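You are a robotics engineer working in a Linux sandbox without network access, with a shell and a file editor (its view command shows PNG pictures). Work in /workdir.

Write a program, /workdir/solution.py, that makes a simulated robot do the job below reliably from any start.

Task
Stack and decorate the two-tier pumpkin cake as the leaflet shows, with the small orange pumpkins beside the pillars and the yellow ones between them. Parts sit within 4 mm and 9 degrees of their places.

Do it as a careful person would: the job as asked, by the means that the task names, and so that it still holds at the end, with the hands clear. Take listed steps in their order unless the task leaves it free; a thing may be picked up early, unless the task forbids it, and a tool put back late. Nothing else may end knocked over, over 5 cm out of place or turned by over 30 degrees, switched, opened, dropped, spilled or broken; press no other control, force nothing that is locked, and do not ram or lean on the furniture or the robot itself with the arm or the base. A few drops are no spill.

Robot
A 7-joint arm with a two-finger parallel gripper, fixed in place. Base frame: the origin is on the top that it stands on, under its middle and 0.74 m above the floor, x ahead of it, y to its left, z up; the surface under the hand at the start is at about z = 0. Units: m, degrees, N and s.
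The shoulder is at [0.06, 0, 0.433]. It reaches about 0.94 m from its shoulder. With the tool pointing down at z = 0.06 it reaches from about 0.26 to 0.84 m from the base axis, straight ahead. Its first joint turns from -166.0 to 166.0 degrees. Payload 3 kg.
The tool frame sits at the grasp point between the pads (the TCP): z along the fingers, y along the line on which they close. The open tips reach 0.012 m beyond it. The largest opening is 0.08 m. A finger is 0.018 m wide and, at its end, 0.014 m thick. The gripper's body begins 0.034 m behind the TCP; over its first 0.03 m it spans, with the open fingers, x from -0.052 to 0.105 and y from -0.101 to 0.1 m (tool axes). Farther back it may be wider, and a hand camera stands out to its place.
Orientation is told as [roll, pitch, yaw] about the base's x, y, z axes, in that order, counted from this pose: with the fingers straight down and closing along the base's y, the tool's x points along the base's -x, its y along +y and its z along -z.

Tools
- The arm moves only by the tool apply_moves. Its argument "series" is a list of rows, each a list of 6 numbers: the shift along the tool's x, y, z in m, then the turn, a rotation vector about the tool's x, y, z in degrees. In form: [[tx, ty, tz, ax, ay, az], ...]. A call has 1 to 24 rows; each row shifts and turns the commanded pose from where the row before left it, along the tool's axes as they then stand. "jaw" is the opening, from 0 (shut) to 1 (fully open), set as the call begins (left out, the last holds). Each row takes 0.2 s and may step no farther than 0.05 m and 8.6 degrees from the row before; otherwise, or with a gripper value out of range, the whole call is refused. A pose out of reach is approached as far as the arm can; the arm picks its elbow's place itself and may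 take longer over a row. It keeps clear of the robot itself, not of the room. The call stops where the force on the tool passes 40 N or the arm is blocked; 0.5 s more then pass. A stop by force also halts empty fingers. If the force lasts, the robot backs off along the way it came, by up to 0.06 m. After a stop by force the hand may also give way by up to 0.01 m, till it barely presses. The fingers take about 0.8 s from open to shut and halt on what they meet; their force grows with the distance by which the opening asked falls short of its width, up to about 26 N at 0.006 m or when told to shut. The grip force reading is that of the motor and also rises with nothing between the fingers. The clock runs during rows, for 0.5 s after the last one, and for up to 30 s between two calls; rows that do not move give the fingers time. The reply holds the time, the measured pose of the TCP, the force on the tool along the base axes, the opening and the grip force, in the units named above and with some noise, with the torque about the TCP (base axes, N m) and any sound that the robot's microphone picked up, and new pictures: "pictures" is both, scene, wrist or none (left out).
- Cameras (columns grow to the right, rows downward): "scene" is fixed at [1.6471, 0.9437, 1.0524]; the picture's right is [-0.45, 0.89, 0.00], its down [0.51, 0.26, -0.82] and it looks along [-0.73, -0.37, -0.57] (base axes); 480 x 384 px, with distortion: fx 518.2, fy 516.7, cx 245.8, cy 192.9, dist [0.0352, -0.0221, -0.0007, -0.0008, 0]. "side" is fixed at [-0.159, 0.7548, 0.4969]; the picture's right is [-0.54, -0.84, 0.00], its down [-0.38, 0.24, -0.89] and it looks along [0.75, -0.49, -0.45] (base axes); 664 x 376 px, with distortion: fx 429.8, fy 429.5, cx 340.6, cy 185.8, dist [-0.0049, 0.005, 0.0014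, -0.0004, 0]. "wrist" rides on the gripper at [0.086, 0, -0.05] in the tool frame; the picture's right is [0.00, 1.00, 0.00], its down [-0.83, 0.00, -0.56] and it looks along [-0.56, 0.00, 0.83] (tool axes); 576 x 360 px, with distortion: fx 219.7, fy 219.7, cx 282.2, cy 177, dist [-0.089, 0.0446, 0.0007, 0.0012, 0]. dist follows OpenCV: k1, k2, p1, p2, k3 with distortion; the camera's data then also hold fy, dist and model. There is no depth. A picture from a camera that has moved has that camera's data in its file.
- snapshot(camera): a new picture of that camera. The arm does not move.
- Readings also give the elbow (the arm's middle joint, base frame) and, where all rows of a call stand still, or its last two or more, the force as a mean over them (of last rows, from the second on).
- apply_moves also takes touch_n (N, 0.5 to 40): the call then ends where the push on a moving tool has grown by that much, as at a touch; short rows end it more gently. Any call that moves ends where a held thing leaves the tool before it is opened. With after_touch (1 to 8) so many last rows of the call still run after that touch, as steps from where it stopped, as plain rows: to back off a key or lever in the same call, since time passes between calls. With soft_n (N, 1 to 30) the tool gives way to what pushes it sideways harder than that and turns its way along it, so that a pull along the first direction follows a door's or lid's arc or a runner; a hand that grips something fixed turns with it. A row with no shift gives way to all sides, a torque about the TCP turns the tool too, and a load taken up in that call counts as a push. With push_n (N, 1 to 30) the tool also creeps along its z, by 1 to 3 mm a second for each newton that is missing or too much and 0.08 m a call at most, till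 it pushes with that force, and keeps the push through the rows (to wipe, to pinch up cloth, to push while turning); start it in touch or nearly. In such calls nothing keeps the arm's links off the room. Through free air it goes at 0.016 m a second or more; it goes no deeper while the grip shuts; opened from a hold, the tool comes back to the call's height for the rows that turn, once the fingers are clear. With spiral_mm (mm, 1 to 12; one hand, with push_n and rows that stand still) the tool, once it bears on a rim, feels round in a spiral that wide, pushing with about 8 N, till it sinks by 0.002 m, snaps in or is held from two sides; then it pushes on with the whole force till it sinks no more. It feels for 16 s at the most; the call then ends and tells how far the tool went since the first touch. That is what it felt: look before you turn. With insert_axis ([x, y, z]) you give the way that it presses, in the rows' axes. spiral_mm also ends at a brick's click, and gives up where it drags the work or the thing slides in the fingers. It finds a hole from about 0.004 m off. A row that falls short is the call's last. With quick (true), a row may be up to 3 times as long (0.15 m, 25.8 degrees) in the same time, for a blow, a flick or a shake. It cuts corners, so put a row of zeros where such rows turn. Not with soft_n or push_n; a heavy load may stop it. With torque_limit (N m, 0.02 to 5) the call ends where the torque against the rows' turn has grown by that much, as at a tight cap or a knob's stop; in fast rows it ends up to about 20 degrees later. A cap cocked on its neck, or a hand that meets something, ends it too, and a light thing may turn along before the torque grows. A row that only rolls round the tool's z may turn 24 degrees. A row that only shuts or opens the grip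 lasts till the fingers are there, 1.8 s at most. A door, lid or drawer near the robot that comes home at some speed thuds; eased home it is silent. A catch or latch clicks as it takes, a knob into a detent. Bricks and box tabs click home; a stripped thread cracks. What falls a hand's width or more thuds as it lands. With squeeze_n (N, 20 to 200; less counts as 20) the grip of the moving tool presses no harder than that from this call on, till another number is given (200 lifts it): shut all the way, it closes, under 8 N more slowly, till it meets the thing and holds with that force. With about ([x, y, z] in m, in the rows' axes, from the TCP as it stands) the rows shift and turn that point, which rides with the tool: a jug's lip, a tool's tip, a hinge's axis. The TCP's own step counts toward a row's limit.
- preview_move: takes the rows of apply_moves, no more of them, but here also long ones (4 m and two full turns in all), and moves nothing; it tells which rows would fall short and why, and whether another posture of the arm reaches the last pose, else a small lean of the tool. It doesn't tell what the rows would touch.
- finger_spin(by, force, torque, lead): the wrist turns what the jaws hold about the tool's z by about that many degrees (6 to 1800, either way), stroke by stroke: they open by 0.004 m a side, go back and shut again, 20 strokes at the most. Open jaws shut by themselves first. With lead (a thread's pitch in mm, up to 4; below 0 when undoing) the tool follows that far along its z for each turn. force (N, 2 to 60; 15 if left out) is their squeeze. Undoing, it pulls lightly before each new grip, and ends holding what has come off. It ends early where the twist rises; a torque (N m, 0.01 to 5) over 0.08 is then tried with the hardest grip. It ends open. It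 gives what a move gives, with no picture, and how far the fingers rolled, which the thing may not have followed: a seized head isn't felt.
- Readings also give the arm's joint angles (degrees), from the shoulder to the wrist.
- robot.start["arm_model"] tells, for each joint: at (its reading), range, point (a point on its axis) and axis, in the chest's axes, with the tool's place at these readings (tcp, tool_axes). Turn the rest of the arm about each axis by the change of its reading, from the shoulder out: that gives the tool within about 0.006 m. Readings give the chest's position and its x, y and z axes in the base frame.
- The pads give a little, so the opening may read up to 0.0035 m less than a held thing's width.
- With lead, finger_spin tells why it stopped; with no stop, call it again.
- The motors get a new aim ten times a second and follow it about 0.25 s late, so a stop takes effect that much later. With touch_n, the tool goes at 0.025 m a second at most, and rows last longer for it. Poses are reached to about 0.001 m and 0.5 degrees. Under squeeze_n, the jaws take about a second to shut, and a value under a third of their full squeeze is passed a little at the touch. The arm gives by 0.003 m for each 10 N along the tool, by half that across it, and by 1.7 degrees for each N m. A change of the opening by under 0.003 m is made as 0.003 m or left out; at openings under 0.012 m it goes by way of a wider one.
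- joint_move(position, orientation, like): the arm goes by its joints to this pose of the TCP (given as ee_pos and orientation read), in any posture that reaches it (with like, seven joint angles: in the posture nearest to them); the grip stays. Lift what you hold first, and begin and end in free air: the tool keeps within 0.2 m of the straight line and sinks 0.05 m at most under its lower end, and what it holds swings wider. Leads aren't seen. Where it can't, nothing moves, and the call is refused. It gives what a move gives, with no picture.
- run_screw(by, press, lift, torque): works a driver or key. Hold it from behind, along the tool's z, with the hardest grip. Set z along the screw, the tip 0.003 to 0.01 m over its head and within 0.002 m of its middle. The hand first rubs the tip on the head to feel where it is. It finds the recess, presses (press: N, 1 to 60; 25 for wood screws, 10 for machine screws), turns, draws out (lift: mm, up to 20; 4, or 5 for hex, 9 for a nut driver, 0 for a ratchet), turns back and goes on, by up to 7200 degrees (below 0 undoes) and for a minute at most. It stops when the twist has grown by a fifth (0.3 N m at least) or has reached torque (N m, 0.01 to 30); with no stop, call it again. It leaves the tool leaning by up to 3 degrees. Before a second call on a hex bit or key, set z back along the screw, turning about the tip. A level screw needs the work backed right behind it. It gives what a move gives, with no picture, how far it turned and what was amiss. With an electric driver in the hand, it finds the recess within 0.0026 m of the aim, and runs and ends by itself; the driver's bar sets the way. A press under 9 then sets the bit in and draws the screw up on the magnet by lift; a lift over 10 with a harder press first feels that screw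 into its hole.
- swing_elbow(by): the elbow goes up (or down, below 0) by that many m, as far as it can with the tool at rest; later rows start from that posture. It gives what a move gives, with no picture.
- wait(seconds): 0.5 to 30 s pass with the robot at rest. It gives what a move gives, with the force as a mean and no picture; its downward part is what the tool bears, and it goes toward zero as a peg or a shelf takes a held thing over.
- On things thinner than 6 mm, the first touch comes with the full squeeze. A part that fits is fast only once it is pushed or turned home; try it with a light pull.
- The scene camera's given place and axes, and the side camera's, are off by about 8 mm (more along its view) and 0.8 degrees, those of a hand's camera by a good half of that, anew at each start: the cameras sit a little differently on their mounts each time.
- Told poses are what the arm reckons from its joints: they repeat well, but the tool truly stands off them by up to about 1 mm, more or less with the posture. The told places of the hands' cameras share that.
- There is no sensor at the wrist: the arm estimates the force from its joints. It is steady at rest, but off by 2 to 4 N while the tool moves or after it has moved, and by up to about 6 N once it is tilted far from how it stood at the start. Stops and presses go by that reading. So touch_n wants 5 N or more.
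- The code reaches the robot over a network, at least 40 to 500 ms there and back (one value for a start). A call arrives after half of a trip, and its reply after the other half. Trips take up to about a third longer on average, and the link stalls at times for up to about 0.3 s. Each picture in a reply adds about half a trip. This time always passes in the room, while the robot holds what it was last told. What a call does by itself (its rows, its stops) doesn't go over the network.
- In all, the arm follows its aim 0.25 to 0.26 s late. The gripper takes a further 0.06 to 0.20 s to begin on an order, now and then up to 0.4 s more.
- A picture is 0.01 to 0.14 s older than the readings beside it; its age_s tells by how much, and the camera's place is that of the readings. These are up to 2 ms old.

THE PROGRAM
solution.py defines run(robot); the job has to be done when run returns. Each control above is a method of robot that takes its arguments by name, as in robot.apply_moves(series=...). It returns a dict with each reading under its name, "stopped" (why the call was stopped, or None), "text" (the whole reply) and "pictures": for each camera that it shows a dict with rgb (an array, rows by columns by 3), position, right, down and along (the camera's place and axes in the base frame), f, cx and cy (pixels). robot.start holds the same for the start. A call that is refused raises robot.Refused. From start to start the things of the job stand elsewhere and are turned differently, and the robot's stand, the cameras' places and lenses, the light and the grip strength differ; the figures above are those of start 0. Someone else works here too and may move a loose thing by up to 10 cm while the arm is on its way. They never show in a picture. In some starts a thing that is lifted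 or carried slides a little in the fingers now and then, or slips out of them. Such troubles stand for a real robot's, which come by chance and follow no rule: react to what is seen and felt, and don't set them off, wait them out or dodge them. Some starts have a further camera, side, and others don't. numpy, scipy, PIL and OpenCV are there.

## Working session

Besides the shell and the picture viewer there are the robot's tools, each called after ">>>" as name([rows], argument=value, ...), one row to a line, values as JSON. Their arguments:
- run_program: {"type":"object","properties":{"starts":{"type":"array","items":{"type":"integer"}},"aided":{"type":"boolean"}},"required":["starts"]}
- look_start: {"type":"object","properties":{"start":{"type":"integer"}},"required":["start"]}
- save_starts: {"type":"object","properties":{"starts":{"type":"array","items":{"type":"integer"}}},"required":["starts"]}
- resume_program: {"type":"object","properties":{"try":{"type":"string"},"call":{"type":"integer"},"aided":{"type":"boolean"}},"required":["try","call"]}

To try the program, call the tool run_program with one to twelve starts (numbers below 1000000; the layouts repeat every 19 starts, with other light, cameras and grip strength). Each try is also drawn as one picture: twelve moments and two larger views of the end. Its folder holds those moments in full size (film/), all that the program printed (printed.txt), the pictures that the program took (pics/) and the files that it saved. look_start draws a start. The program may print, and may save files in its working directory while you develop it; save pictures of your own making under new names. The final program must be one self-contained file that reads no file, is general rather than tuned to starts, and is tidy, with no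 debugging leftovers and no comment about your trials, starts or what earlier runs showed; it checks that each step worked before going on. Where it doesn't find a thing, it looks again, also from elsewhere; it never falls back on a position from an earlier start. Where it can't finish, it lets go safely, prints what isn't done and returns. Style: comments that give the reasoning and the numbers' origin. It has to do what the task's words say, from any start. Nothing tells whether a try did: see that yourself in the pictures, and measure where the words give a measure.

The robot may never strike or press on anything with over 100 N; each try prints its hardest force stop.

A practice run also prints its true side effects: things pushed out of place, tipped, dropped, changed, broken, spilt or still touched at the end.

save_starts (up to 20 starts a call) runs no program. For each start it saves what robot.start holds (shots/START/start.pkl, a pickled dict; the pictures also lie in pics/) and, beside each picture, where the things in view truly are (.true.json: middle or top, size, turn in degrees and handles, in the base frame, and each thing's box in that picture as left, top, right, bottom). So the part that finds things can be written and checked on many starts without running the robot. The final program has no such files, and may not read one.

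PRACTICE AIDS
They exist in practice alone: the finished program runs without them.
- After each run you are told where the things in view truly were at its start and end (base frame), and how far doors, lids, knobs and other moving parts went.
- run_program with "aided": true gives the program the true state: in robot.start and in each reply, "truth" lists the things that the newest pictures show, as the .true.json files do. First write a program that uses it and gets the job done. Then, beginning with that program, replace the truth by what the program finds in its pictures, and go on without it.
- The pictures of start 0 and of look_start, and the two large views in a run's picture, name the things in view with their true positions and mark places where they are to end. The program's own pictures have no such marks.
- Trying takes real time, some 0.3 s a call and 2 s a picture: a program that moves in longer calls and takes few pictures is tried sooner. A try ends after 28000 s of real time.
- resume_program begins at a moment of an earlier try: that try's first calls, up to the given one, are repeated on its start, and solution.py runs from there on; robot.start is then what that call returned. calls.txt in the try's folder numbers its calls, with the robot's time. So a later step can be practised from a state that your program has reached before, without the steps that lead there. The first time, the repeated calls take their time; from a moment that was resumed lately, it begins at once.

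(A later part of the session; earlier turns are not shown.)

>>> run_program(starts=[400,401,402,403,404,405,406,407,408,409,410,411])

```text
start 400: the program ran to its end; ended at 1104 s after 735 calls; force stops 0; side effects: cake upper broken; picture: runs/229_start400/film.png
truly, at the start (base frame, m): cake pillar middle [0.724, -0.263, 0.07], turned 140.0 degrees; cake pillar middle [0.773, -0.305, 0.07], turned 140.0 degrees; cake pillar middle [0.823, -0.348, 0.07], turned 140.0 degrees; small sugar pumpkin middle [0.424, 0.072, 0.036], turned 138.0 degrees; small sugar pumpkin middle [0.376, 0.116, 0.036], turned 138.0 degrees; small sugar pumpkin middle [0.332, 0.068, 0.036], turned 138.0 degrees; small sugar pumpkin middle [0.38, 0.024, 0.036], turned 138.0 degrees; small sugar pumpkin middle [0.328, 0.16, 0.036], turned 138.0 degrees; small sugar pumpkin middle [0.284, 0.112, 0.036], turned 138.0 degrees; small cake tier middle [0.676, -0.42, 0.073], turned 140.0 degrees; large sugar pumpkin middle [0.297, -0.029, 0.041], turned 138.0 degrees; cinnamon stick middle [0.235, 0.028, 0.032], turned 138.0 degrees; large cake tier middle [0.474, -0.184, 0.039], turned 135.0 degrees; cake leaflet middle [0.275, -0.379, 0.133], turned 134.0 degrees; decoration board middle [0.302, 0.035, 0.017], turned 138.0 degrees; tier board middle [0.699, -0.393, 0.026], turned 140.0 degrees
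truly, at the end (base frame, m): cake pillar middle [0.517, -0.195, 0.07], turned -115.0 degrees; cake pillar middle [0.462, -0.141, 0.07], turned -149.0 degrees; cake pillar middle [0.442, -0.216, 0.07], turned -143.0 degrees; small sugar pumpkin middle [0.552, -0.204, 0.08], turned 113.0 degrees; small sugar pumpkin middle [0.531, -0.126, 0.08], turned 123.0 degrees; small sugar pumpkin middle [0.416, -0.241, 0.08], turned -61.0 degrees; small sugar pumpkin middle [0.395, -0.162, 0.08], turned 101.0 degrees; small sugar pumpkin middle [0.453, -0.106, 0.08], turned 114.0 degrees; small sugar pumpkin middle [0.495, -0.262, 0.08], turned 87.0 degrees; small cake tier middle [0.473, -0.183, 0.144], turned -105.0 degrees; large sugar pumpkin middle [0.473, -0.183, 0.181], turned 115.0 degrees; cinnamon stick middle [0.472, -0.183, 0.214], turned 179.0 degrees; large cake tier middle [0.474, -0.184, 0.039], turned 135.0 degrees; cake leaflet middle [0.275, -0.379, 0.133], turned 134.0 degrees; decoration board middle [0.302, 0.035, 0.017], turned 138.0 degrees; tier board middle [0.699, -0.393, 0.026], turned 140.0 degrees

start 401: the program ran to its end; ended at 991 s after 546 calls; force stops 0; side effects: none; picture: runs/229_start401/film.png
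truly, at the start (base frame, m): cake pillar middle [0.682, 0.393, 0.07], turned 175.0 degrees; cake pillar middle [0.747, 0.386, 0.07], turned 175.0 degrees; cake pillar middle [0.812, 0.38, 0.07], turned 175.0 degrees; small sugar pumpkin middle [0.234, 0.394, 0.036], turned -177.0 degrees; small sugar pumpkin middle [0.169, 0.39, 0.036], turned -177.0 degrees; small sugar pumpkin middle [0.173, 0.325, 0.036], turned -177.0 degrees; small sugar pumpkin middle [0.238, 0.329, 0.036], turned -177.0 degrees; small sugar pumpkin middle [0.104, 0.386, 0.036], turned -177.0 degrees; small sugar pumpkin middle [0.108, 0.322, 0.036], turned -177.0 degrees; small cake tier middle [0.733, 0.237, 0.073], turned 175.0 degrees; large sugar pumpkin middle [0.218, 0.233, 0.041], turned -177.0 degrees; cinnamon stick middle [0.134, 0.228, 0.032], turned -177.0 degrees; large cake tier middle [0.465, 0.255, 0.039], turned -180.0 degrees; tier board middle [0.736, 0.272, 0.026], turned 175.0 degrees; cake leaflet middle [0.403, -0.033, 0.133], turned 173.0 degrees; decoration board middle [0.176, 0.28, 0.017], turned -177.0 degrees
truly, at the end (base frame, m): cake pillar middle [0.504, 0.277, 0.07], turned -131.0 degrees; cake pillar middle [0.425, 0.278, 0.07], turned -93.0 degrees; cake pillar middle [0.465, 0.21, 0.07], turned -95.0 degrees; small sugar pumpkin middle [0.535, 0.295, 0.08], turned 143.0 degrees; small sugar pumpkin middle [0.465, 0.336, 0.08], turned -172.0 degrees; small sugar pumpkin middle [0.464, 0.174, 0.08], turned -11.0 degrees; small sugar pumpkin middle [0.395, 0.214, 0.08], turned 134.0 degrees; small sugar pumpkin middle [0.395, 0.296, 0.08], turned -147.0 degrees; small sugar pumpkin middle [0.535, 0.215, 0.08], turned 33.0 degrees; small cake tier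 middle [0.465, 0.255, 0.148], turned -60.0 degrees; large sugar pumpkin middle [0.472, 0.244, 0.199], turned -115.0 degrees; cinnamon stick middle [0.449, 0.258, 0.201], turned -147.0 degrees; large cake tier middle [0.465, 0.255, 0.039], turned 180.0 degrees; cake leaflet middle [0.403, -0.033, 0.133], turned 173.0 degrees; decoration board middle [0.176, 0.28, 0.017], turned -177.0 degrees; tier board middle [0.736, 0.272, 0.026], turned 175.0 degrees

start 402: the program ran to its end; ended at 674 s after 501 calls; force stops 0; side effects: none; picture: runs/229_start402/film.png
truly, at the start (base frame, m): cake pillar middle [0.659, 0.374, 0.07], turned -175.0 degrees; cake pillar middle [0.724, 0.38, 0.07], turned -175.0 degrees; cake pillar middle [0.789, 0.385, 0.07], turned -175.0 degrees; small sugar pumpkin middle [0.244, 0.382, 0.036], turned -170.0 degrees; small sugar pumpkin middle [0.18, 0.371, 0.036], turned -170.0 degrees; small sugar pumpkin middle [0.191, 0.307, 0.036], turned -170.0 degrees; small sugar pumpkin middle [0.255, 0.318, 0.036], turned -170.0 degrees; small sugar pumpkin middle [0.116, 0.36, 0.036], turned -170.0 degrees; small sugar pumpkin middle [0.127, 0.296, 0.036], turned -170.0 degrees; small cake tier middle [0.736, 0.23, 0.073], turned -175.0 degrees; large sugar pumpkin middle [0.247, 0.22, 0.041], turned -170.0 degrees; cinnamon stick middle [0.164, 0.206, 0.032], turned -170.0 degrees; decoration board middle [0.199, 0.263, 0.017], turned -170.0 degrees
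truly, at the end (base frame, m): cake pillar middle [0.426, 0.278, 0.07], turned -106.0 degrees; cake pillar middle [0.465, 0.21, 0.07], turned -125.0 degrees; cake pillar middle [0.504, 0.278, 0.07], turned -98.0 degrees; small sugar pumpkin middle [0.395, 0.296, 0.08], turned -155.0 degrees; small sugar pumpkin middle [0.395, 0.214, 0.08], turned 144.0 degrees; small sugar pumpkin middle [0.536, 0.296, 0.08], turned 156.0 degrees; small sugar pumpkin middle [0.535, 0.214, 0.08], turned 131.0 degrees; small sugar pumpkin middle [0.465, 0.174, 0.08], turned 24.0 degrees; small sugar pumpkin middle [0.465, 0.336, 0.08], turned -140.0 degrees; small cake tier middle [0.464, 0.256, 0.148], turned -60.0 degrees; large sugar pumpkin middle [0.464, 0.256, 0.188], turned 126.0 degrees; cinnamon stick middle [0.464, 0.255, 0.221], turned 144.0 degrees; large cake tier middle [0.465, 0.255, 0.039], turned -180.0 degrees; cake leaflet middle [0.487, -0.025, 0.133], turned -176.0 degrees; tier board middle [0.733, 0.265, 0.026], turned -175.0 degrees; decoration board middle [0.199, 0.263, 0.017], turned -170.0 degrees

start 403: the program ran to its end; ended at 663 s after 497 calls; force stops 0; side effects: none; picture: runs/229_start403/film.png
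truly, at the start (base frame, m): cake pillar middle [0.699, 0.398, 0.07], turned 180.0 degrees; cake pillar middle [0.764, 0.398, 0.07], turned 180.0 degrees; cake pillar middle [0.829, 0.397, 0.07], turned 180.0 degrees; small sugar pumpkin middle [0.262, 0.381, 0.036], turned 177.0 degrees; small sugar pumpkin middle [0.197, 0.384, 0.036], turned 177.0 degrees; small sugar pumpkin middle [0.194, 0.319, 0.036], turned 177.0 degrees; small sugar pumpkin middle [0.259, 0.316, 0.036], turned 177.0 degrees; small sugar pumpkin middle [0.132, 0.387, 0.036], turned 177.0 degrees; small sugar pumpkin middle [0.129, 0.322, 0.036], turned 177.0 degrees; small cake tier middle [0.763, 0.248, 0.073], turned 180.0 degrees; large sugar pumpkin middle [0.23, 0.223, 0.041], turned 177.0 degrees; cinnamon stick middle [0.145, 0.227, 0.032], turned 177.0 degrees; cake leaflet middle [0.504, -0.032, 0.133], turned 176.0 degrees; large cake tier middle [0.465, 0.255, 0.039], turned -180.0 degrees
truly, at the end (base frame, m): cake pillar middle [0.426, 0.278, 0.07], turned -84.0 degrees; cake pillar middle [0.465, 0.21, 0.07], turned -125.0 degrees; cake pillar middle [0.504, 0.278, 0.07], turned -118.0 degrees; small sugar pumpkin middle [0.394, 0.295, 0.08], turned 177.0 degrees; small sugar pumpkin middle [0.395, 0.214, 0.08], turned 147.0 degrees; small sugar pumpkin middle [0.535, 0.295, 0.08], turned 141.0 degrees; small sugar pumpkin middle [0.535, 0.215, 0.08], turned 133.0 degrees; small sugar pumpkin middle [0.465, 0.174, 0.08], turned 27.0 degrees; small sugar pumpkin middle [0.465, 0.336, 0.08], turned -138.0 degrees; small cake tier middle [0.464, 0.256, 0.148], turned -60.0 degrees; large sugar pumpkin middle [0.464, 0.255, 0.188], turned 98.0 degrees; cinnamon stick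 middle [0.465, 0.255, 0.221], turned -176.0 degrees; large cake tier middle [0.465, 0.255, 0.039], turned 180.0 degrees; cake leaflet middle [0.504, -0.032, 0.133], turned 176.0 degrees; decoration board middle [0.192, 0.274, 0.017], turned 177.0 degrees; tier board middle [0.763, 0.283, 0.026], turned 180.0 degrees

start 404: the program ran to its end; ended at 889 s after 507 calls; force stops 0; side effects: none; picture: runs/229_start404/film.png
truly, at the start (base frame, m): cake pillar middle [0.706, 0.359, 0.07], turned -179.0 degrees; cake pillar middle [0.771, 0.36, 0.07], turned -179.0 degrees; cake pillar middle [0.836, 0.362, 0.07], turned -179.0 degrees; small sugar pumpkin middle [0.221, 0.42, 0.036], turned -168.0 degrees; small sugar pumpkin middle [0.157, 0.407, 0.036], turned -168.0 degrees; small sugar pumpkin middle [0.17, 0.343, 0.036], turned -168.0 degrees; small sugar pumpkin middle [0.234, 0.356, 0.036], turned -168.0 degrees; small sugar pumpkin middle [0.093, 0.394, 0.036], turned -168.0 degrees; small sugar pumpkin middle [0.106, 0.33, 0.036], turned -168.0 degrees; small cake tier middle [0.775, 0.211, 0.073], turned -179.0 degrees; large sugar pumpkin middle [0.228, 0.258, 0.041], turned -168.0 degrees; cinnamon stick middle [0.145, 0.241, 0.032], turned -168.0 degrees; cake leaflet middle [0.494, -0.033, 0.133], turned 177.0 degrees; large cake tier middle [0.465, 0.255, 0.039], turned -180.0 degrees
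truly, at the end (base frame, m): cake pillar middle [0.465, 0.21, 0.07], turned -84.0 degrees; cake pillar middle [0.503, 0.278, 0.07], turned -120.0 degrees; cake pillar middle [0.426, 0.277, 0.07], turned -134.0 degrees; small sugar pumpkin middle [0.465, 0.174, 0.08], turned 27.0 degrees; small sugar pumpkin middle [0.535, 0.215, 0.08], turned 86.0 degrees; small sugar pumpkin middle [0.395, 0.296, 0.08], turned -118.0 degrees; small sugar pumpkin middle [0.465, 0.336, 0.08], turned -159.0 degrees; small sugar pumpkin middle [0.536, 0.295, 0.08], turned 136.0 degrees; small sugar pumpkin middle [0.395, 0.214, 0.08], turned 70.0 degrees; small cake tier middle [0.464, 0.255, 0.148], turned -59.0 degrees; large sugar pumpkin middle [0.463, 0.255, 0.188], turned 158.0 degrees; cinnamon stick middle [0.463, 0.255, 0.221], turned -137.0 degrees; large cake tier middle [0.465, 0.255, 0.039], turned -180.0 degrees; cake leaflet middle [0.494, -0.033, 0.133], turned 177.0 degrees; decoration board middle [0.179, 0.299, 0.017], turned -168.0 degrees; tier board middle [0.774, 0.246, 0.026], turned -179.0 degrees

start 405: the program ran to its end; ended at 768 s after 497 calls; force stops 0; side effects: none; picture: runs/229_start405/film.png
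truly, at the start (base frame, m): cake pillar middle [0.676, 0.378, 0.07], turned -177.0 degrees; cake pillar middle [0.741, 0.381, 0.07], turned -177.0 degrees; cake pillar middle [0.805, 0.385, 0.07], turned -177.0 degrees; small sugar pumpkin middle [0.255, 0.394, 0.036], turned -174.0 degrees; small sugar pumpkin middle [0.19, 0.387, 0.036], turned -174.0 degrees; small sugar pumpkin middle [0.197, 0.322, 0.036], turned -174.0 degrees; small sugar pumpkin middle [0.262, 0.33, 0.036], turned -174.0 degrees; small sugar pumpkin middle [0.126, 0.38, 0.036], turned -174.0 degrees; small sugar pumpkin middle [0.133, 0.315, 0.036], turned -174.0 degrees; small cake tier middle [0.749, 0.232, 0.073], turned -177.0 degrees; large sugar pumpkin middle [0.248, 0.232, 0.041], turned -174.0 degrees; cinnamon stick middle [0.163, 0.223, 0.032], turned -174.0 degrees; decoration board middle [0.203, 0.278, 0.017], turned -174.0 degrees
truly, at the end (base frame, m): cake pillar middle [0.426, 0.278, 0.07], turned -92.0 degrees; cake pillar middle [0.465, 0.21, 0.07], turned -119.0 degrees; cake pillar middle [0.503, 0.278, 0.07], turned -112.0 degrees; small sugar pumpkin middle [0.394, 0.296, 0.08], turned 173.0 degrees; small sugar pumpkin middle [0.395, 0.215, 0.08], turned 157.0 degrees; small sugar pumpkin middle [0.536, 0.296, 0.08], turned 151.0 degrees; small sugar pumpkin middle [0.535, 0.215, 0.08], turned 143.0 degrees; small sugar pumpkin middle [0.465, 0.174, 0.08], turned 36.0 degrees; small sugar pumpkin middle [0.464, 0.336, 0.08], turned 151.0 degrees; small cake tier middle [0.464, 0.256, 0.148], turned -59.0 degrees; large sugar pumpkin middle [0.464, 0.257, 0.188], turned 166.0 degrees; cinnamon stick middle [0.464, 0.257, 0.221], turned 126.0 degrees; large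 cake tier middle [0.465, 0.255, 0.039], turned -180.0 degrees; cake leaflet middle [0.462, -0.028, 0.133], turned 179.0 degrees; tier board middle [0.747, 0.267, 0.026], turned -177.0 degrees; decoration board middle [0.203, 0.278, 0.017], turned -174.0 degrees

start 406: the program ran to its end; ended at 832 s after 500 calls; force stops 0; side effects: none; picture: runs/229_start406/film.png
truly, at the start (base frame, m): cake pillar middle [0.664, 0.368, 0.07], turned -169.0 degrees; cake pillar middle [0.728, 0.381, 0.07], turned -169.0 degrees; cake pillar middle [0.791, 0.394, 0.07], turned -169.0 degrees; small sugar pumpkin middle [0.207, 0.406, 0.036], turned -164.0 degrees; small sugar pumpkin middle [0.145, 0.388, 0.036], turned -164.0 degrees; small sugar pumpkin middle [0.163, 0.326, 0.036], turned -164.0 degrees; small sugar pumpkin middle [0.226, 0.344, 0.036], turned -164.0 degrees; small sugar pumpkin middle [0.083, 0.37, 0.036], turned -164.0 degrees; small sugar pumpkin middle [0.101, 0.307, 0.036], turned -164.0 degrees; small cake tier middle [0.757, 0.234, 0.073], turned -169.0 degrees; large sugar pumpkin middle [0.228, 0.246, 0.041], turned -164.0 degrees; cinnamon stick middle [0.147, 0.222, 0.032], turned -164.0 degrees; large cake tier middle [0.465, 0.255, 0.039], turned -180.0 degrees; cake leaflet middle [0.436, -0.031, 0.133], turned -174.0 degrees; tier board middle [0.75, 0.268, 0.026], turned -169.0 degrees
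truly, at the end (base frame, m): cake pillar middle [0.426, 0.277, 0.07], turned -126.0 degrees; cake pillar middle [0.504, 0.277, 0.07], turned -94.0 degrees; cake pillar middle [0.465, 0.21, 0.07], turned -100.0 degrees; small sugar pumpkin middle [0.535, 0.295, 0.08], turned 141.0 degrees; small sugar pumpkin middle [0.465, 0.336, 0.08], turned -159.0 degrees; small sugar pumpkin middle [0.465, 0.174, 0.08], turned -13.0 degrees; small sugar pumpkin middle [0.395, 0.214, 0.08], turned 152.0 degrees; small sugar pumpkin middle [0.395, 0.295, 0.08], turned -118.0 degrees; small sugar pumpkin middle [0.536, 0.215, 0.08], turned 61.0 degrees; small cake tier middle [0.464, 0.255, 0.148], turned -60.0 degrees; large sugar pumpkin middle [0.465, 0.256, 0.188], turned 116.0 degrees; cinnamon stick middle [0.465, 0.255, 0.221], turned -128.0 degrees; large cake tier middle [0.465, 0.255, 0.039], turned -180.0 degrees; cake leaflet middle [0.436, -0.031, 0.133], turned -174.0 degrees; tier board middle [0.75, 0.268, 0.026], turned -169.0 degrees; decoration board middle [0.176, 0.282, 0.017], turned -164.0 degrees

start 407: the program ran to its end; ended at 717 s after 498 calls; force stops 0; side effects: none; picture: runs/229_start407/film.png
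truly, at the start (base frame, m): cake pillar middle [0.686, 0.39, 0.07], turned 174.0 degrees; cake pillar middle [0.75, 0.383, 0.07], turned 174.0 degrees; cake pillar middle [0.815, 0.376, 0.07], turned 174.0 degrees; small sugar pumpkin middle [0.258, 0.399, 0.036], turned 172.0 degrees; small sugar pumpkin middle [0.194, 0.408, 0.036], turned 172.0 degrees; small sugar pumpkin middle [0.185, 0.343, 0.036], turned 172.0 degrees; small sugar pumpkin middle [0.249, 0.334, 0.036], turned 172.0 degrees; small sugar pumpkin middle [0.13, 0.416, 0.036], turned 172.0 degrees; small sugar pumpkin middle [0.121, 0.352, 0.036], turned 172.0 degrees; small cake tier middle [0.734, 0.234, 0.073], turned 174.0 degrees; large sugar pumpkin middle [0.212, 0.244, 0.041], turned 172.0 degrees; cinnamon stick middle [0.128, 0.255, 0.032], turned 172.0 degrees; large cake tier middle [0.465, 0.255, 0.039], turned -180.0 degrees; decoration board middle [0.179, 0.299, 0.017], turned 172.0 degrees; cake leaflet middle [0.448, -0.025, 0.133], turned 177.0 degrees; tier board middle [0.738, 0.268, 0.026], turned 174.0 degrees
truly, at the end (base frame, m): cake pillar middle [0.504, 0.278, 0.07], turned -105.0 degrees; cake pillar middle [0.426, 0.278, 0.07], turned -120.0 degrees; cake pillar middle [0.466, 0.21, 0.07], turned -99.0 degrees; small sugar pumpkin middle [0.535, 0.295, 0.08], turned 103.0 degrees; small sugar pumpkin middle [0.464, 0.336, 0.08], turned -178.0 degrees; small sugar pumpkin middle [0.465, 0.174, 0.08], turned -7.0 degrees; small sugar pumpkin middle [0.394, 0.215, 0.08], turned 142.0 degrees; small sugar pumpkin middle [0.395, 0.296, 0.08], turned -114.0 degrees; small sugar pumpkin middle [0.536, 0.215, 0.08], turned 142.0 degrees; small cake tier middle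 [0.465, 0.255, 0.148], turned -60.0 degrees; large sugar pumpkin middle [0.465, 0.255, 0.188], turned 93.0 degrees; cinnamon stick middle [0.465, 0.256, 0.221], turned 129.0 degrees; large cake tier middle [0.465, 0.255, 0.039], turned 180.0 degrees; cake leaflet middle [0.448, -0.025, 0.133], turned 177.0 degrees; tier board middle [0.738, 0.268, 0.026], turned 174.0 degrees; decoration board middle [0.179, 0.299, 0.017], turned 172.0 degrees

start 408: the program ran to its end; ended at 858 s after 613 calls; force stops 0; side effects: none; picture: runs/229_start408/film.png
truly, at the start (base frame, m): cake pillar middle [0.726, -0.249, 0.07], turned 131.0 degrees; cake pillar middle [0.769, -0.297, 0.07], turned 131.0 degrees; cake pillar middle [0.812, -0.346, 0.07], turned 131.0 degrees; small sugar pumpkin middle [0.419, 0.075, 0.036], turned 138.0 degrees; small sugar pumpkin middle [0.371, 0.119, 0.036], turned 138.0 degrees; small sugar pumpkin middle [0.327, 0.071, 0.036], turned 138.0 degrees; small sugar pumpkin middle [0.375, 0.027, 0.036], turned 138.0 degrees; small sugar pumpkin middle [0.323, 0.163, 0.036], turned 138.0 degrees; small sugar pumpkin middle [0.279, 0.115, 0.036], turned 138.0 degrees; small cake tier middle [0.657, -0.397, 0.073], turned 131.0 degrees; large sugar pumpkin middle [0.293, -0.026, 0.041], turned 138.0 degrees; cinnamon stick middle [0.23, 0.031, 0.032], turned 138.0 degrees; large cake tier middle [0.474, -0.184, 0.039], turned 135.0 degrees; decoration board middle [0.297, 0.037, 0.017], turned 138.0 degrees; cake leaflet middle [0.262, -0.368, 0.133], turned 142.0 degrees; tier board middle [0.683, -0.374, 0.026], turned 131.0 degrees
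truly, at the end (base frame, m): cake pillar middle [0.442, -0.216, 0.07], turned -122.0 degrees; cake pillar middle [0.518, -0.195, 0.07], turned -179.0 degrees; cake pillar middle [0.462, -0.141, 0.07], turned -145.0 degrees; small sugar pumpkin middle [0.416, -0.242, 0.08], turned -17.0 degrees; small sugar pumpkin middle [0.495, -0.262, 0.08], turned 78.0 degrees; small sugar pumpkin middle [0.453, -0.106, 0.08], turned 128.0 degrees; small sugar pumpkin middle [0.53, -0.127, 0.08], turned 123.0 degrees; small sugar pumpkin middle [0.552, -0.205, 0.08], turned 57.0 degrees; small sugar pumpkin middle [0.395, -0.163, 0.08], turned 93.0 degrees; small cake tier middle [0.474, -0.184, 0.147], turned -105.0 degrees; large sugar pumpkin middle [0.471, -0.18, 0.195], turned 172.0 degrees; cinnamon stick middle [0.449, -0.186, 0.227], turned 162.0 degrees; large cake tier middle [0.474, -0.184, 0.039], turned 135.0 degrees; cake leaflet middle [0.262, -0.368, 0.133], turned 142.0 degrees; decoration board middle [0.297, 0.038, 0.017], turned 138.0 degrees; tier board middle [0.683, -0.374, 0.026], turned 131.0 degrees

start 409: the program ran to its end; ended at 855 s after 503 calls; force stops 0; side effects: none; picture: runs/229_start409/film.png
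truly, at the start (base frame, m): cake pillar middle [0.707, 0.389, 0.07], turned 168.0 degrees; cake pillar middle [0.77, 0.376, 0.07], turned 168.0 degrees; cake pillar middle [0.834, 0.363, 0.07], turned 168.0 degrees; small sugar pumpkin middle [0.231, 0.419, 0.036], turned -170.0 degrees; small sugar pumpkin middle [0.167, 0.407, 0.036], turned -170.0 degrees; small sugar pumpkin middle [0.178, 0.343, 0.036], turned -170.0 degrees; small sugar pumpkin middle [0.242, 0.355, 0.036], turned -170.0 degrees; small sugar pumpkin middle [0.103, 0.396, 0.036], turned -170.0 degrees; small sugar pumpkin middle [0.114, 0.332, 0.036], turned -170.0 degrees; small cake tier middle [0.74, 0.229, 0.073], turned 168.0 degrees; large sugar pumpkin middle [0.234, 0.257, 0.041], turned -170.0 degrees; cinnamon stick middle [0.15, 0.242, 0.032], turned -170.0 degrees; cake leaflet middle [0.445, -0.028, 0.133], turned -178.0 degrees
truly, at the end (base frame, m): cake pillar middle [0.466, 0.21, 0.07], turned -106.0 degrees; cake pillar middle [0.504, 0.278, 0.07], turned -137.0 degrees; cake pillar middle [0.427, 0.278, 0.07], turned -130.0 degrees; small sugar pumpkin middle [0.465, 0.174, 0.08], turned 24.0 degrees; small sugar pumpkin middle [0.535, 0.215, 0.08], turned 85.0 degrees; small sugar pumpkin middle [0.395, 0.295, 0.08], turned -109.0 degrees; small sugar pumpkin middle [0.465, 0.336, 0.08], turned -160.0 degrees; small sugar pumpkin middle [0.535, 0.296, 0.08], turned -179.0 degrees; small sugar pumpkin middle [0.395, 0.215, 0.08], turned 71.0 degrees; small cake tier middle [0.465, 0.255, 0.148], turned -60.0 degrees; large sugar pumpkin middle [0.464, 0.255, 0.188], turned 160.0 degrees; cinnamon stick middle [0.464, 0.255, 0.221], turned 145.0 degrees; large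 cake tier middle [0.465, 0.255, 0.039], turned 180.0 degrees; cake leaflet middle [0.445, -0.028, 0.133], turned -178.0 degrees; tier board middle [0.747, 0.263, 0.026], turned 168.0 degrees; decoration board middle [0.186, 0.299, 0.017], turned -170.0 degrees

start 410: the program ran to its end; ended at 702 s after 500 calls; force stops 0; side effects: none; picture: runs/229_start410/film.png
truly, at the start (base frame, m): cake pillar middle [0.687, 0.38, 0.07], turned -169.0 degrees; cake pillar middle [0.751, 0.393, 0.07], turned -169.0 degrees; cake pillar middle [0.814, 0.406, 0.07], turned -169.0 degrees; small sugar pumpkin middle [0.223, 0.401, 0.036], turned -174.0 degrees; small sugar pumpkin middle [0.158, 0.394, 0.036], turned -174.0 degrees; small sugar pumpkin middle [0.165, 0.329, 0.036], turned -174.0 degrees; small sugar pumpkin middle [0.23, 0.336, 0.036], turned -174.0 degrees; small sugar pumpkin middle [0.093, 0.387, 0.036], turned -174.0 degrees; small sugar pumpkin middle [0.1, 0.322, 0.036], turned -174.0 degrees; small cake tier middle [0.781, 0.246, 0.073], turned -169.0 degrees; large sugar pumpkin middle [0.215, 0.239, 0.041], turned -174.0 degrees; cinnamon stick middle [0.13, 0.23, 0.032], turned -174.0 degrees; decoration board middle [0.17, 0.285, 0.017], turned -174.0 degrees; large cake tier middle [0.465, 0.255, 0.039], turned 180.0 degrees
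truly, at the end (base frame, m): cake pillar middle [0.426, 0.278, 0.07], turned -71.0 degrees; cake pillar middle [0.465, 0.21, 0.07], turned -114.0 degrees; cake pillar middle [0.504, 0.278, 0.07], turned -118.0 degrees; small sugar pumpkin middle [0.395, 0.296, 0.08], turned -143.0 degrees; small sugar pumpkin middle [0.395, 0.214, 0.08], turned 141.0 degrees; small sugar pumpkin middle [0.535, 0.296, 0.08], turned 154.0 degrees; small sugar pumpkin middle [0.535, 0.215, 0.08], turned 124.0 degrees; small sugar pumpkin middle [0.465, 0.174, 0.08], turned 37.0 degrees; small sugar pumpkin middle [0.465, 0.336, 0.08], turned 146.0 degrees; small cake tier middle [0.464, 0.256, 0.148], turned -60.0 degrees; large sugar pumpkin middle [0.464, 0.255, 0.188], turned 106.0 degrees; cinnamon stick middle [0.463, 0.255, 0.221], turned -174.0 degrees; large cake tier middle [0.465, 0.255, 0.039], turned -180.0 degrees; cake leaflet middle [0.449, -0.026, 0.133], turned 178.0 degrees; decoration board middle [0.17, 0.285, 0.017], turned -174.0 degrees; tier board middle [0.774, 0.281, 0.026], turned -169.0 degrees

start 411: the program ran to its end; ended at 654 s after 492 calls; force stops 0; side effects: none; picture: runs/229_start411/film.png
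truly, at the start (base frame, m): cake pillar middle [0.702, 0.316, 0.07], turned 179.0 degrees; cake pillar middle [0.767, 0.315, 0.07], turned 179.0 degrees; cake pillar middle [0.832, 0.315, 0.07], turned 179.0 degrees; small sugar pumpkin middle [0.264, 0.366, 0.036], turned -178.0 degrees; small sugar pumpkin middle [0.199, 0.364, 0.036], turned -178.0 degrees; small sugar pumpkin middle [0.202, 0.299, 0.036], turned -178.0 degrees; small sugar pumpkin middle [0.267, 0.302, 0.036], turned -178.0 degrees; small sugar pumpkin middle [0.134, 0.362, 0.036], turned -178.0 degrees; small sugar pumpkin middle [0.137, 0.297, 0.036], turned -178.0 degrees; small cake tier middle [0.766, 0.165, 0.073], turned 179.0 degrees; large sugar pumpkin middle [0.245, 0.206, 0.041], turned -178.0 degrees; cinnamon stick middle [0.16, 0.203, 0.032], turned -178.0 degrees; large cake tier middle [0.465, 0.205, 0.039], turned -180.0 degrees; cake leaflet middle [0.483, -0.079, 0.133], turned 178.0 degrees; decoration board middle [0.203, 0.254, 0.017], turned -178.0 degrees; tier board middle [0.766, 0.2, 0.026], turned 179.0 degrees
truly, at the end (base frame, m): cake pillar middle [0.504, 0.227, 0.07], turned -70.0 degrees; cake pillar middle [0.426, 0.227, 0.07], turned -111.0 degrees; cake pillar middle [0.465, 0.16, 0.07], turned -108.0 degrees; small sugar pumpkin middle [0.535, 0.246, 0.08], turned 142.0 degrees; small sugar pumpkin middle [0.466, 0.286, 0.08], turned -168.0 degrees; small sugar pumpkin middle [0.465, 0.124, 0.08], turned 78.0 degrees; small sugar pumpkin middle [0.395, 0.165, 0.08], turned 153.0 degrees; small sugar pumpkin middle [0.395, 0.246, 0.08], turned -118.0 degrees; small sugar pumpkin middle [0.535, 0.164, 0.08], turned 151.0 degrees; small cake tier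 middle [0.464, 0.205, 0.148], turned -60.0 degrees; large sugar pumpkin middle [0.465, 0.205, 0.188], turned 107.0 degrees; cinnamon stick middle [0.464, 0.205, 0.221], turned 143.0 degrees; large cake tier middle [0.465, 0.205, 0.039], turned 180.0 degrees; cake leaflet middle [0.483, -0.079, 0.133], turned 178.0 degrees; tier board middle [0.766, 0.2, 0.026], turned 179.0 degrees; decoration board middle [0.203, 0.254, 0.017], turned -178.0 degrees
```

```bash
cd /workdir/runs; for s in 400 401 408; do echo == $s; cat 229_start$s/printed.txt; ls 229_start$s; ls 229_start$s/pics | grep -c png; done; sed -n '440,546p' 229_start401/calls.txt | cut -c1-110 | awk 'NR%1==0' | head -120
```

```text
== 400
calls.txt
film
film.png
pics
printed.txt
solution.py
81
== 401
calls.txt
film
film.png
pics
printed.txt
solution.py
64
== 408
calls.txt
film
film.png
pics
printed.txt
solution.py
70
440 776.2 s joint_move
441 777.3 s apply_moves
442 782.8 s apply_moves
443 784.5 s joint_move
444 785.8 s apply_moves
445 788.5 s apply_moves
446 790.7 s apply_moves
447 792.9 s apply_moves
448 795.1 s apply_moves
449 796.9 s apply_moves
450 798.4 s apply_moves
451 806.1 s joint_move
452 807.3 s joint_move
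453 808.9 s joint_move
454 810.4 s joint_move
455 811.8 s joint_move
456 813.1 s joint_move
457 814.8 s joint_move
458 816.1 s joint_move
459 817.6 s joint_move
460 819.0 s joint_move
461 820.5 s joint_move
462 821.6 s apply_moves
463 823.7 s joint_move
464 825.2 s joint_move
465 826.8 s joint_move
466 828.2 s joint_move
467 829.5 s joint_move
468 830.6 s apply_moves
469 832.6 s joint_move
470 833.9 s joint_move
471 835.5 s joint_move
472 837.1 s joint_move
473 838.6 s joint_move
474 839.8 s apply_moves
475 842.1 s apply_moves
476 843.4 s apply_moves
477 845.2 s apply_moves
478 846.7 s apply_moves
479 848.2 s apply_moves
480 849.7 s apply_moves
481 851.2 s apply_moves
482 852.7 s apply_moves
483 854.2 s apply_moves
484 855.7 s apply_moves
485 857.2 s apply_moves
486 858.8 s apply_moves
487 860.4 s apply_moves
488 862.6 s apply_moves
489 864.3 s apply_moves
490 865.6 s apply_moves
491 866.7 s apply_moves
492 870.6 s apply_moves
493 872.0 s joint_move
494 876.2 s joint_move
495 878.3 s joint_move
496 879.5 s apply_moves
497 881.1 s apply_moves
498 882.8 s apply_moves
499 885.1 s apply_moves
500 886.7 s apply_moves
501 888.2 s apply_moves
502 890.3 s joint_move
503 896.0 s joint_move
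504 897.2 s apply_moves
505 903.5 s joint_move
506 904.6 s apply_moves
507 910.3 s joint_move
508 911.4 s apply_moves
509 914.2 s joint_move
510 915.3 s apply_moves
511 924.5 s apply_moves
512 927.9 s joint_move
513 929.2 s apply_moves
514 931.9 s apply_moves
515 934.1 s apply_moves
516 936.4 s apply_moves
517 938.3 s apply_moves
518 940.1 s apply_moves
519 941.6 s apply_moves
520 951.0 s joint_move
521 952.4 s joint_move
522 953.8 s joint_move
523 955.1 s joint_move
524 956.6 s joint_move
525 958.3 s joint_move
526 959.9 s joint_move
527 961.5 s joint_move
528 963.1 s joint_move
529 964.2 s apply_moves
530 966.3 s apply_moves
531 967.9 s apply_moves
532 969.6 s apply_moves
533 971.1 s apply_moves
534 972.6 s apply_moves
535 974.1 s apply_moves
536 975.6 s apply_moves
537 977.2 s apply_moves
538 978.7 s apply_moves
539 980.2 s apply_moves
540 981.7 s apply_moves
541 983.2 s apply_moves
542 984.8 s apply_moves
543 986.5 s apply_moves
544 988.0 s apply_moves
545 989.3 s apply_moves
546 990.4 s apply_moves
```

View /workdir/runs/229_start401/film.png

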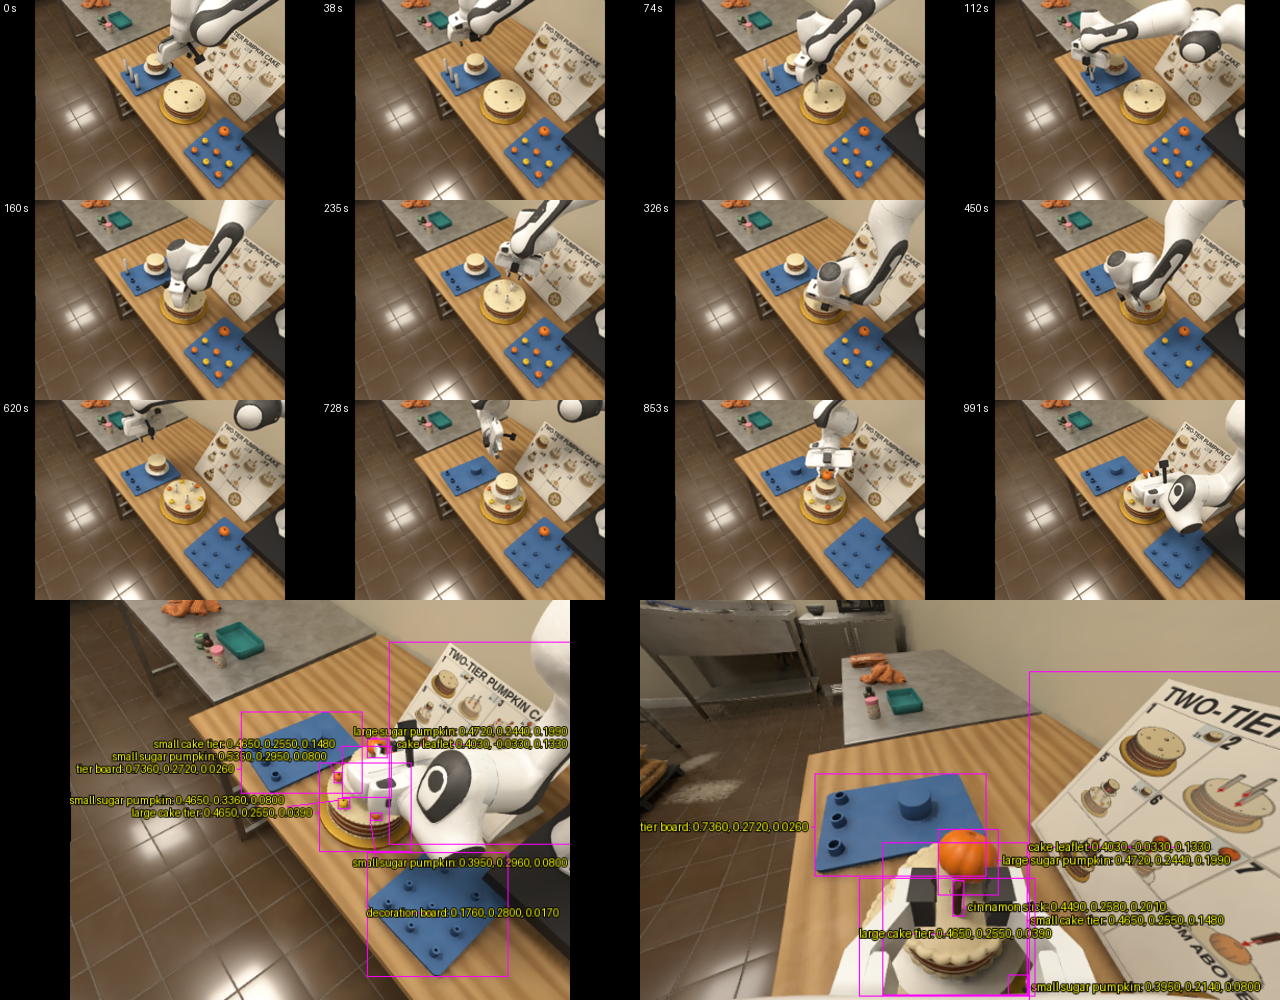

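```bash
cd /workdir; ls runs/229_start401/pics | grep png | tail -18 | tr '\n' ' '; echo; ls runs/229_start408/pics | grep png | tail -24| tr '\n' ' '; echo; ls runs/229_start400/pics | grep png | tail -52| tr '\n' ' '; cat > dev/pp.py <<'E'
import sys,glob,cv2,numpy as np
run,a,b=sys.argv[1],int(sys.argv[2]),int(sys.argv[3]); n=int(sys.argv[4]) if len(sys.argv)>4 else 4
fs=sorted(glob.glob(f'/workdir/runs/{run}/pics/*wrist.png'))[a:b or None]
ims=[]
for f in fs:
    im=cv2.imread(f); im=im[0:360,88:488].copy(); cv2.putText(im,f.split('/')[-1][:-10],(2,16),0,0.6,(0,0,255),2); ims.append(im)
while len(ims)%n: ims.append(0*ims[0])
cv2.imwrite(sys.argv[5] if len(sys.argv)>5 else '/workdir/dev/a.png',np.vstack([np.hstack(ims[i:i+n]) for i in range(0,len(ims),n)]))
E
python dev/pp.py 229_start401 -12 0 4 dev/a.png; python dev/pp.py 229_start408 -16 0 4 dev/b.png; sed -n '/^def stands_in/,$p' src/p3_see.py
```

```text
455_wrist.png 469_wrist.png 476_wrist.png 485_wrist.png 487_wrist.png 491_wrist.png 493_wrist.png 515_wrist.png 521_wrist.png 527_wrist.png 545_wrist.png 550_wrist.png 558_wrist.png 561_wrist.png 563_wrist.png 565_wrist.png 585_wrist.png 602_wrist.png 
466_wrist.png 478_wrist.png 493_wrist.png 509_wrist.png 511_wrist.png 513_wrist.png 516_wrist.png 525_wrist.png 540_wrist.png 545_wrist.png 554_wrist.png 556_wrist.png 559_wrist.png 563_wrist.png 567_wrist.png 589_wrist.png 596_wrist.png 601_wrist.png 621_wrist.png 626_wrist.png 642_wrist.png 645_wrist.png 648_wrist.png 668_wrist.png 
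296_wrist.png 316_wrist.png 320_wrist.png 334_wrist.png 353_wrist.png 356_wrist.png 374_wrist.png 394_wrist.png 396_wrist.png 399_wrist.png 411_wrist.png 423_wrist.png 439_wrist.png 467_wrist.png 469_wrist.png 471_wrist.png 473_wrist.png 476_wrist.png 479_wrist.png 490_wrist.png 502_wrist.png 518_wrist.png 546_wrist.png 548_wrist.png 550_wrist.png 552_wrist.png 554_wrist.png 557_wrist.png 569_wrist.png 580_wrist.png 595_wrist.png 623_wrist.png 625_wrist.png 627_wrist.png 629_wrist.png 631_wrist.png 634_wrist.png 645_wrist.png 656_wrist.png 672_wrist.png 688_wrist.png 690_wrist.png 692_wrist.png 694_wrist.png 704_wrist.png 718_wrist.png 723_wrist.png 740_wrist.png 757_wrist.png 761_wrist.png 778_wrist.png 795_wrist.png def stands_in(view, kind, hole):
    """Whether the picture shows the part where it is when fully sunk into that hole."""
    rise = hole[2] - kind.sunk - kind.foot
    if kind is PILLAR:
        return find_hole(view, at_height(hole, kind.top + rise), PILLAR_MOUTH, 0.003) is not None
    if kind is STICK:
        heights = kind.top + rise - np.array([0.003, 0.008, 0.013])
        pattern = [Term('shade', along(heights, (-0.001, 0.001)), along(heights, (-0.008, 0.008)))]
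    else:
        pattern = pumpkin_pattern(kind, belly(kind)[0] + rise)
    return bool(search(view, pattern, grid(hole, 0.002, 0.002), 0.001, least=0.7))
```

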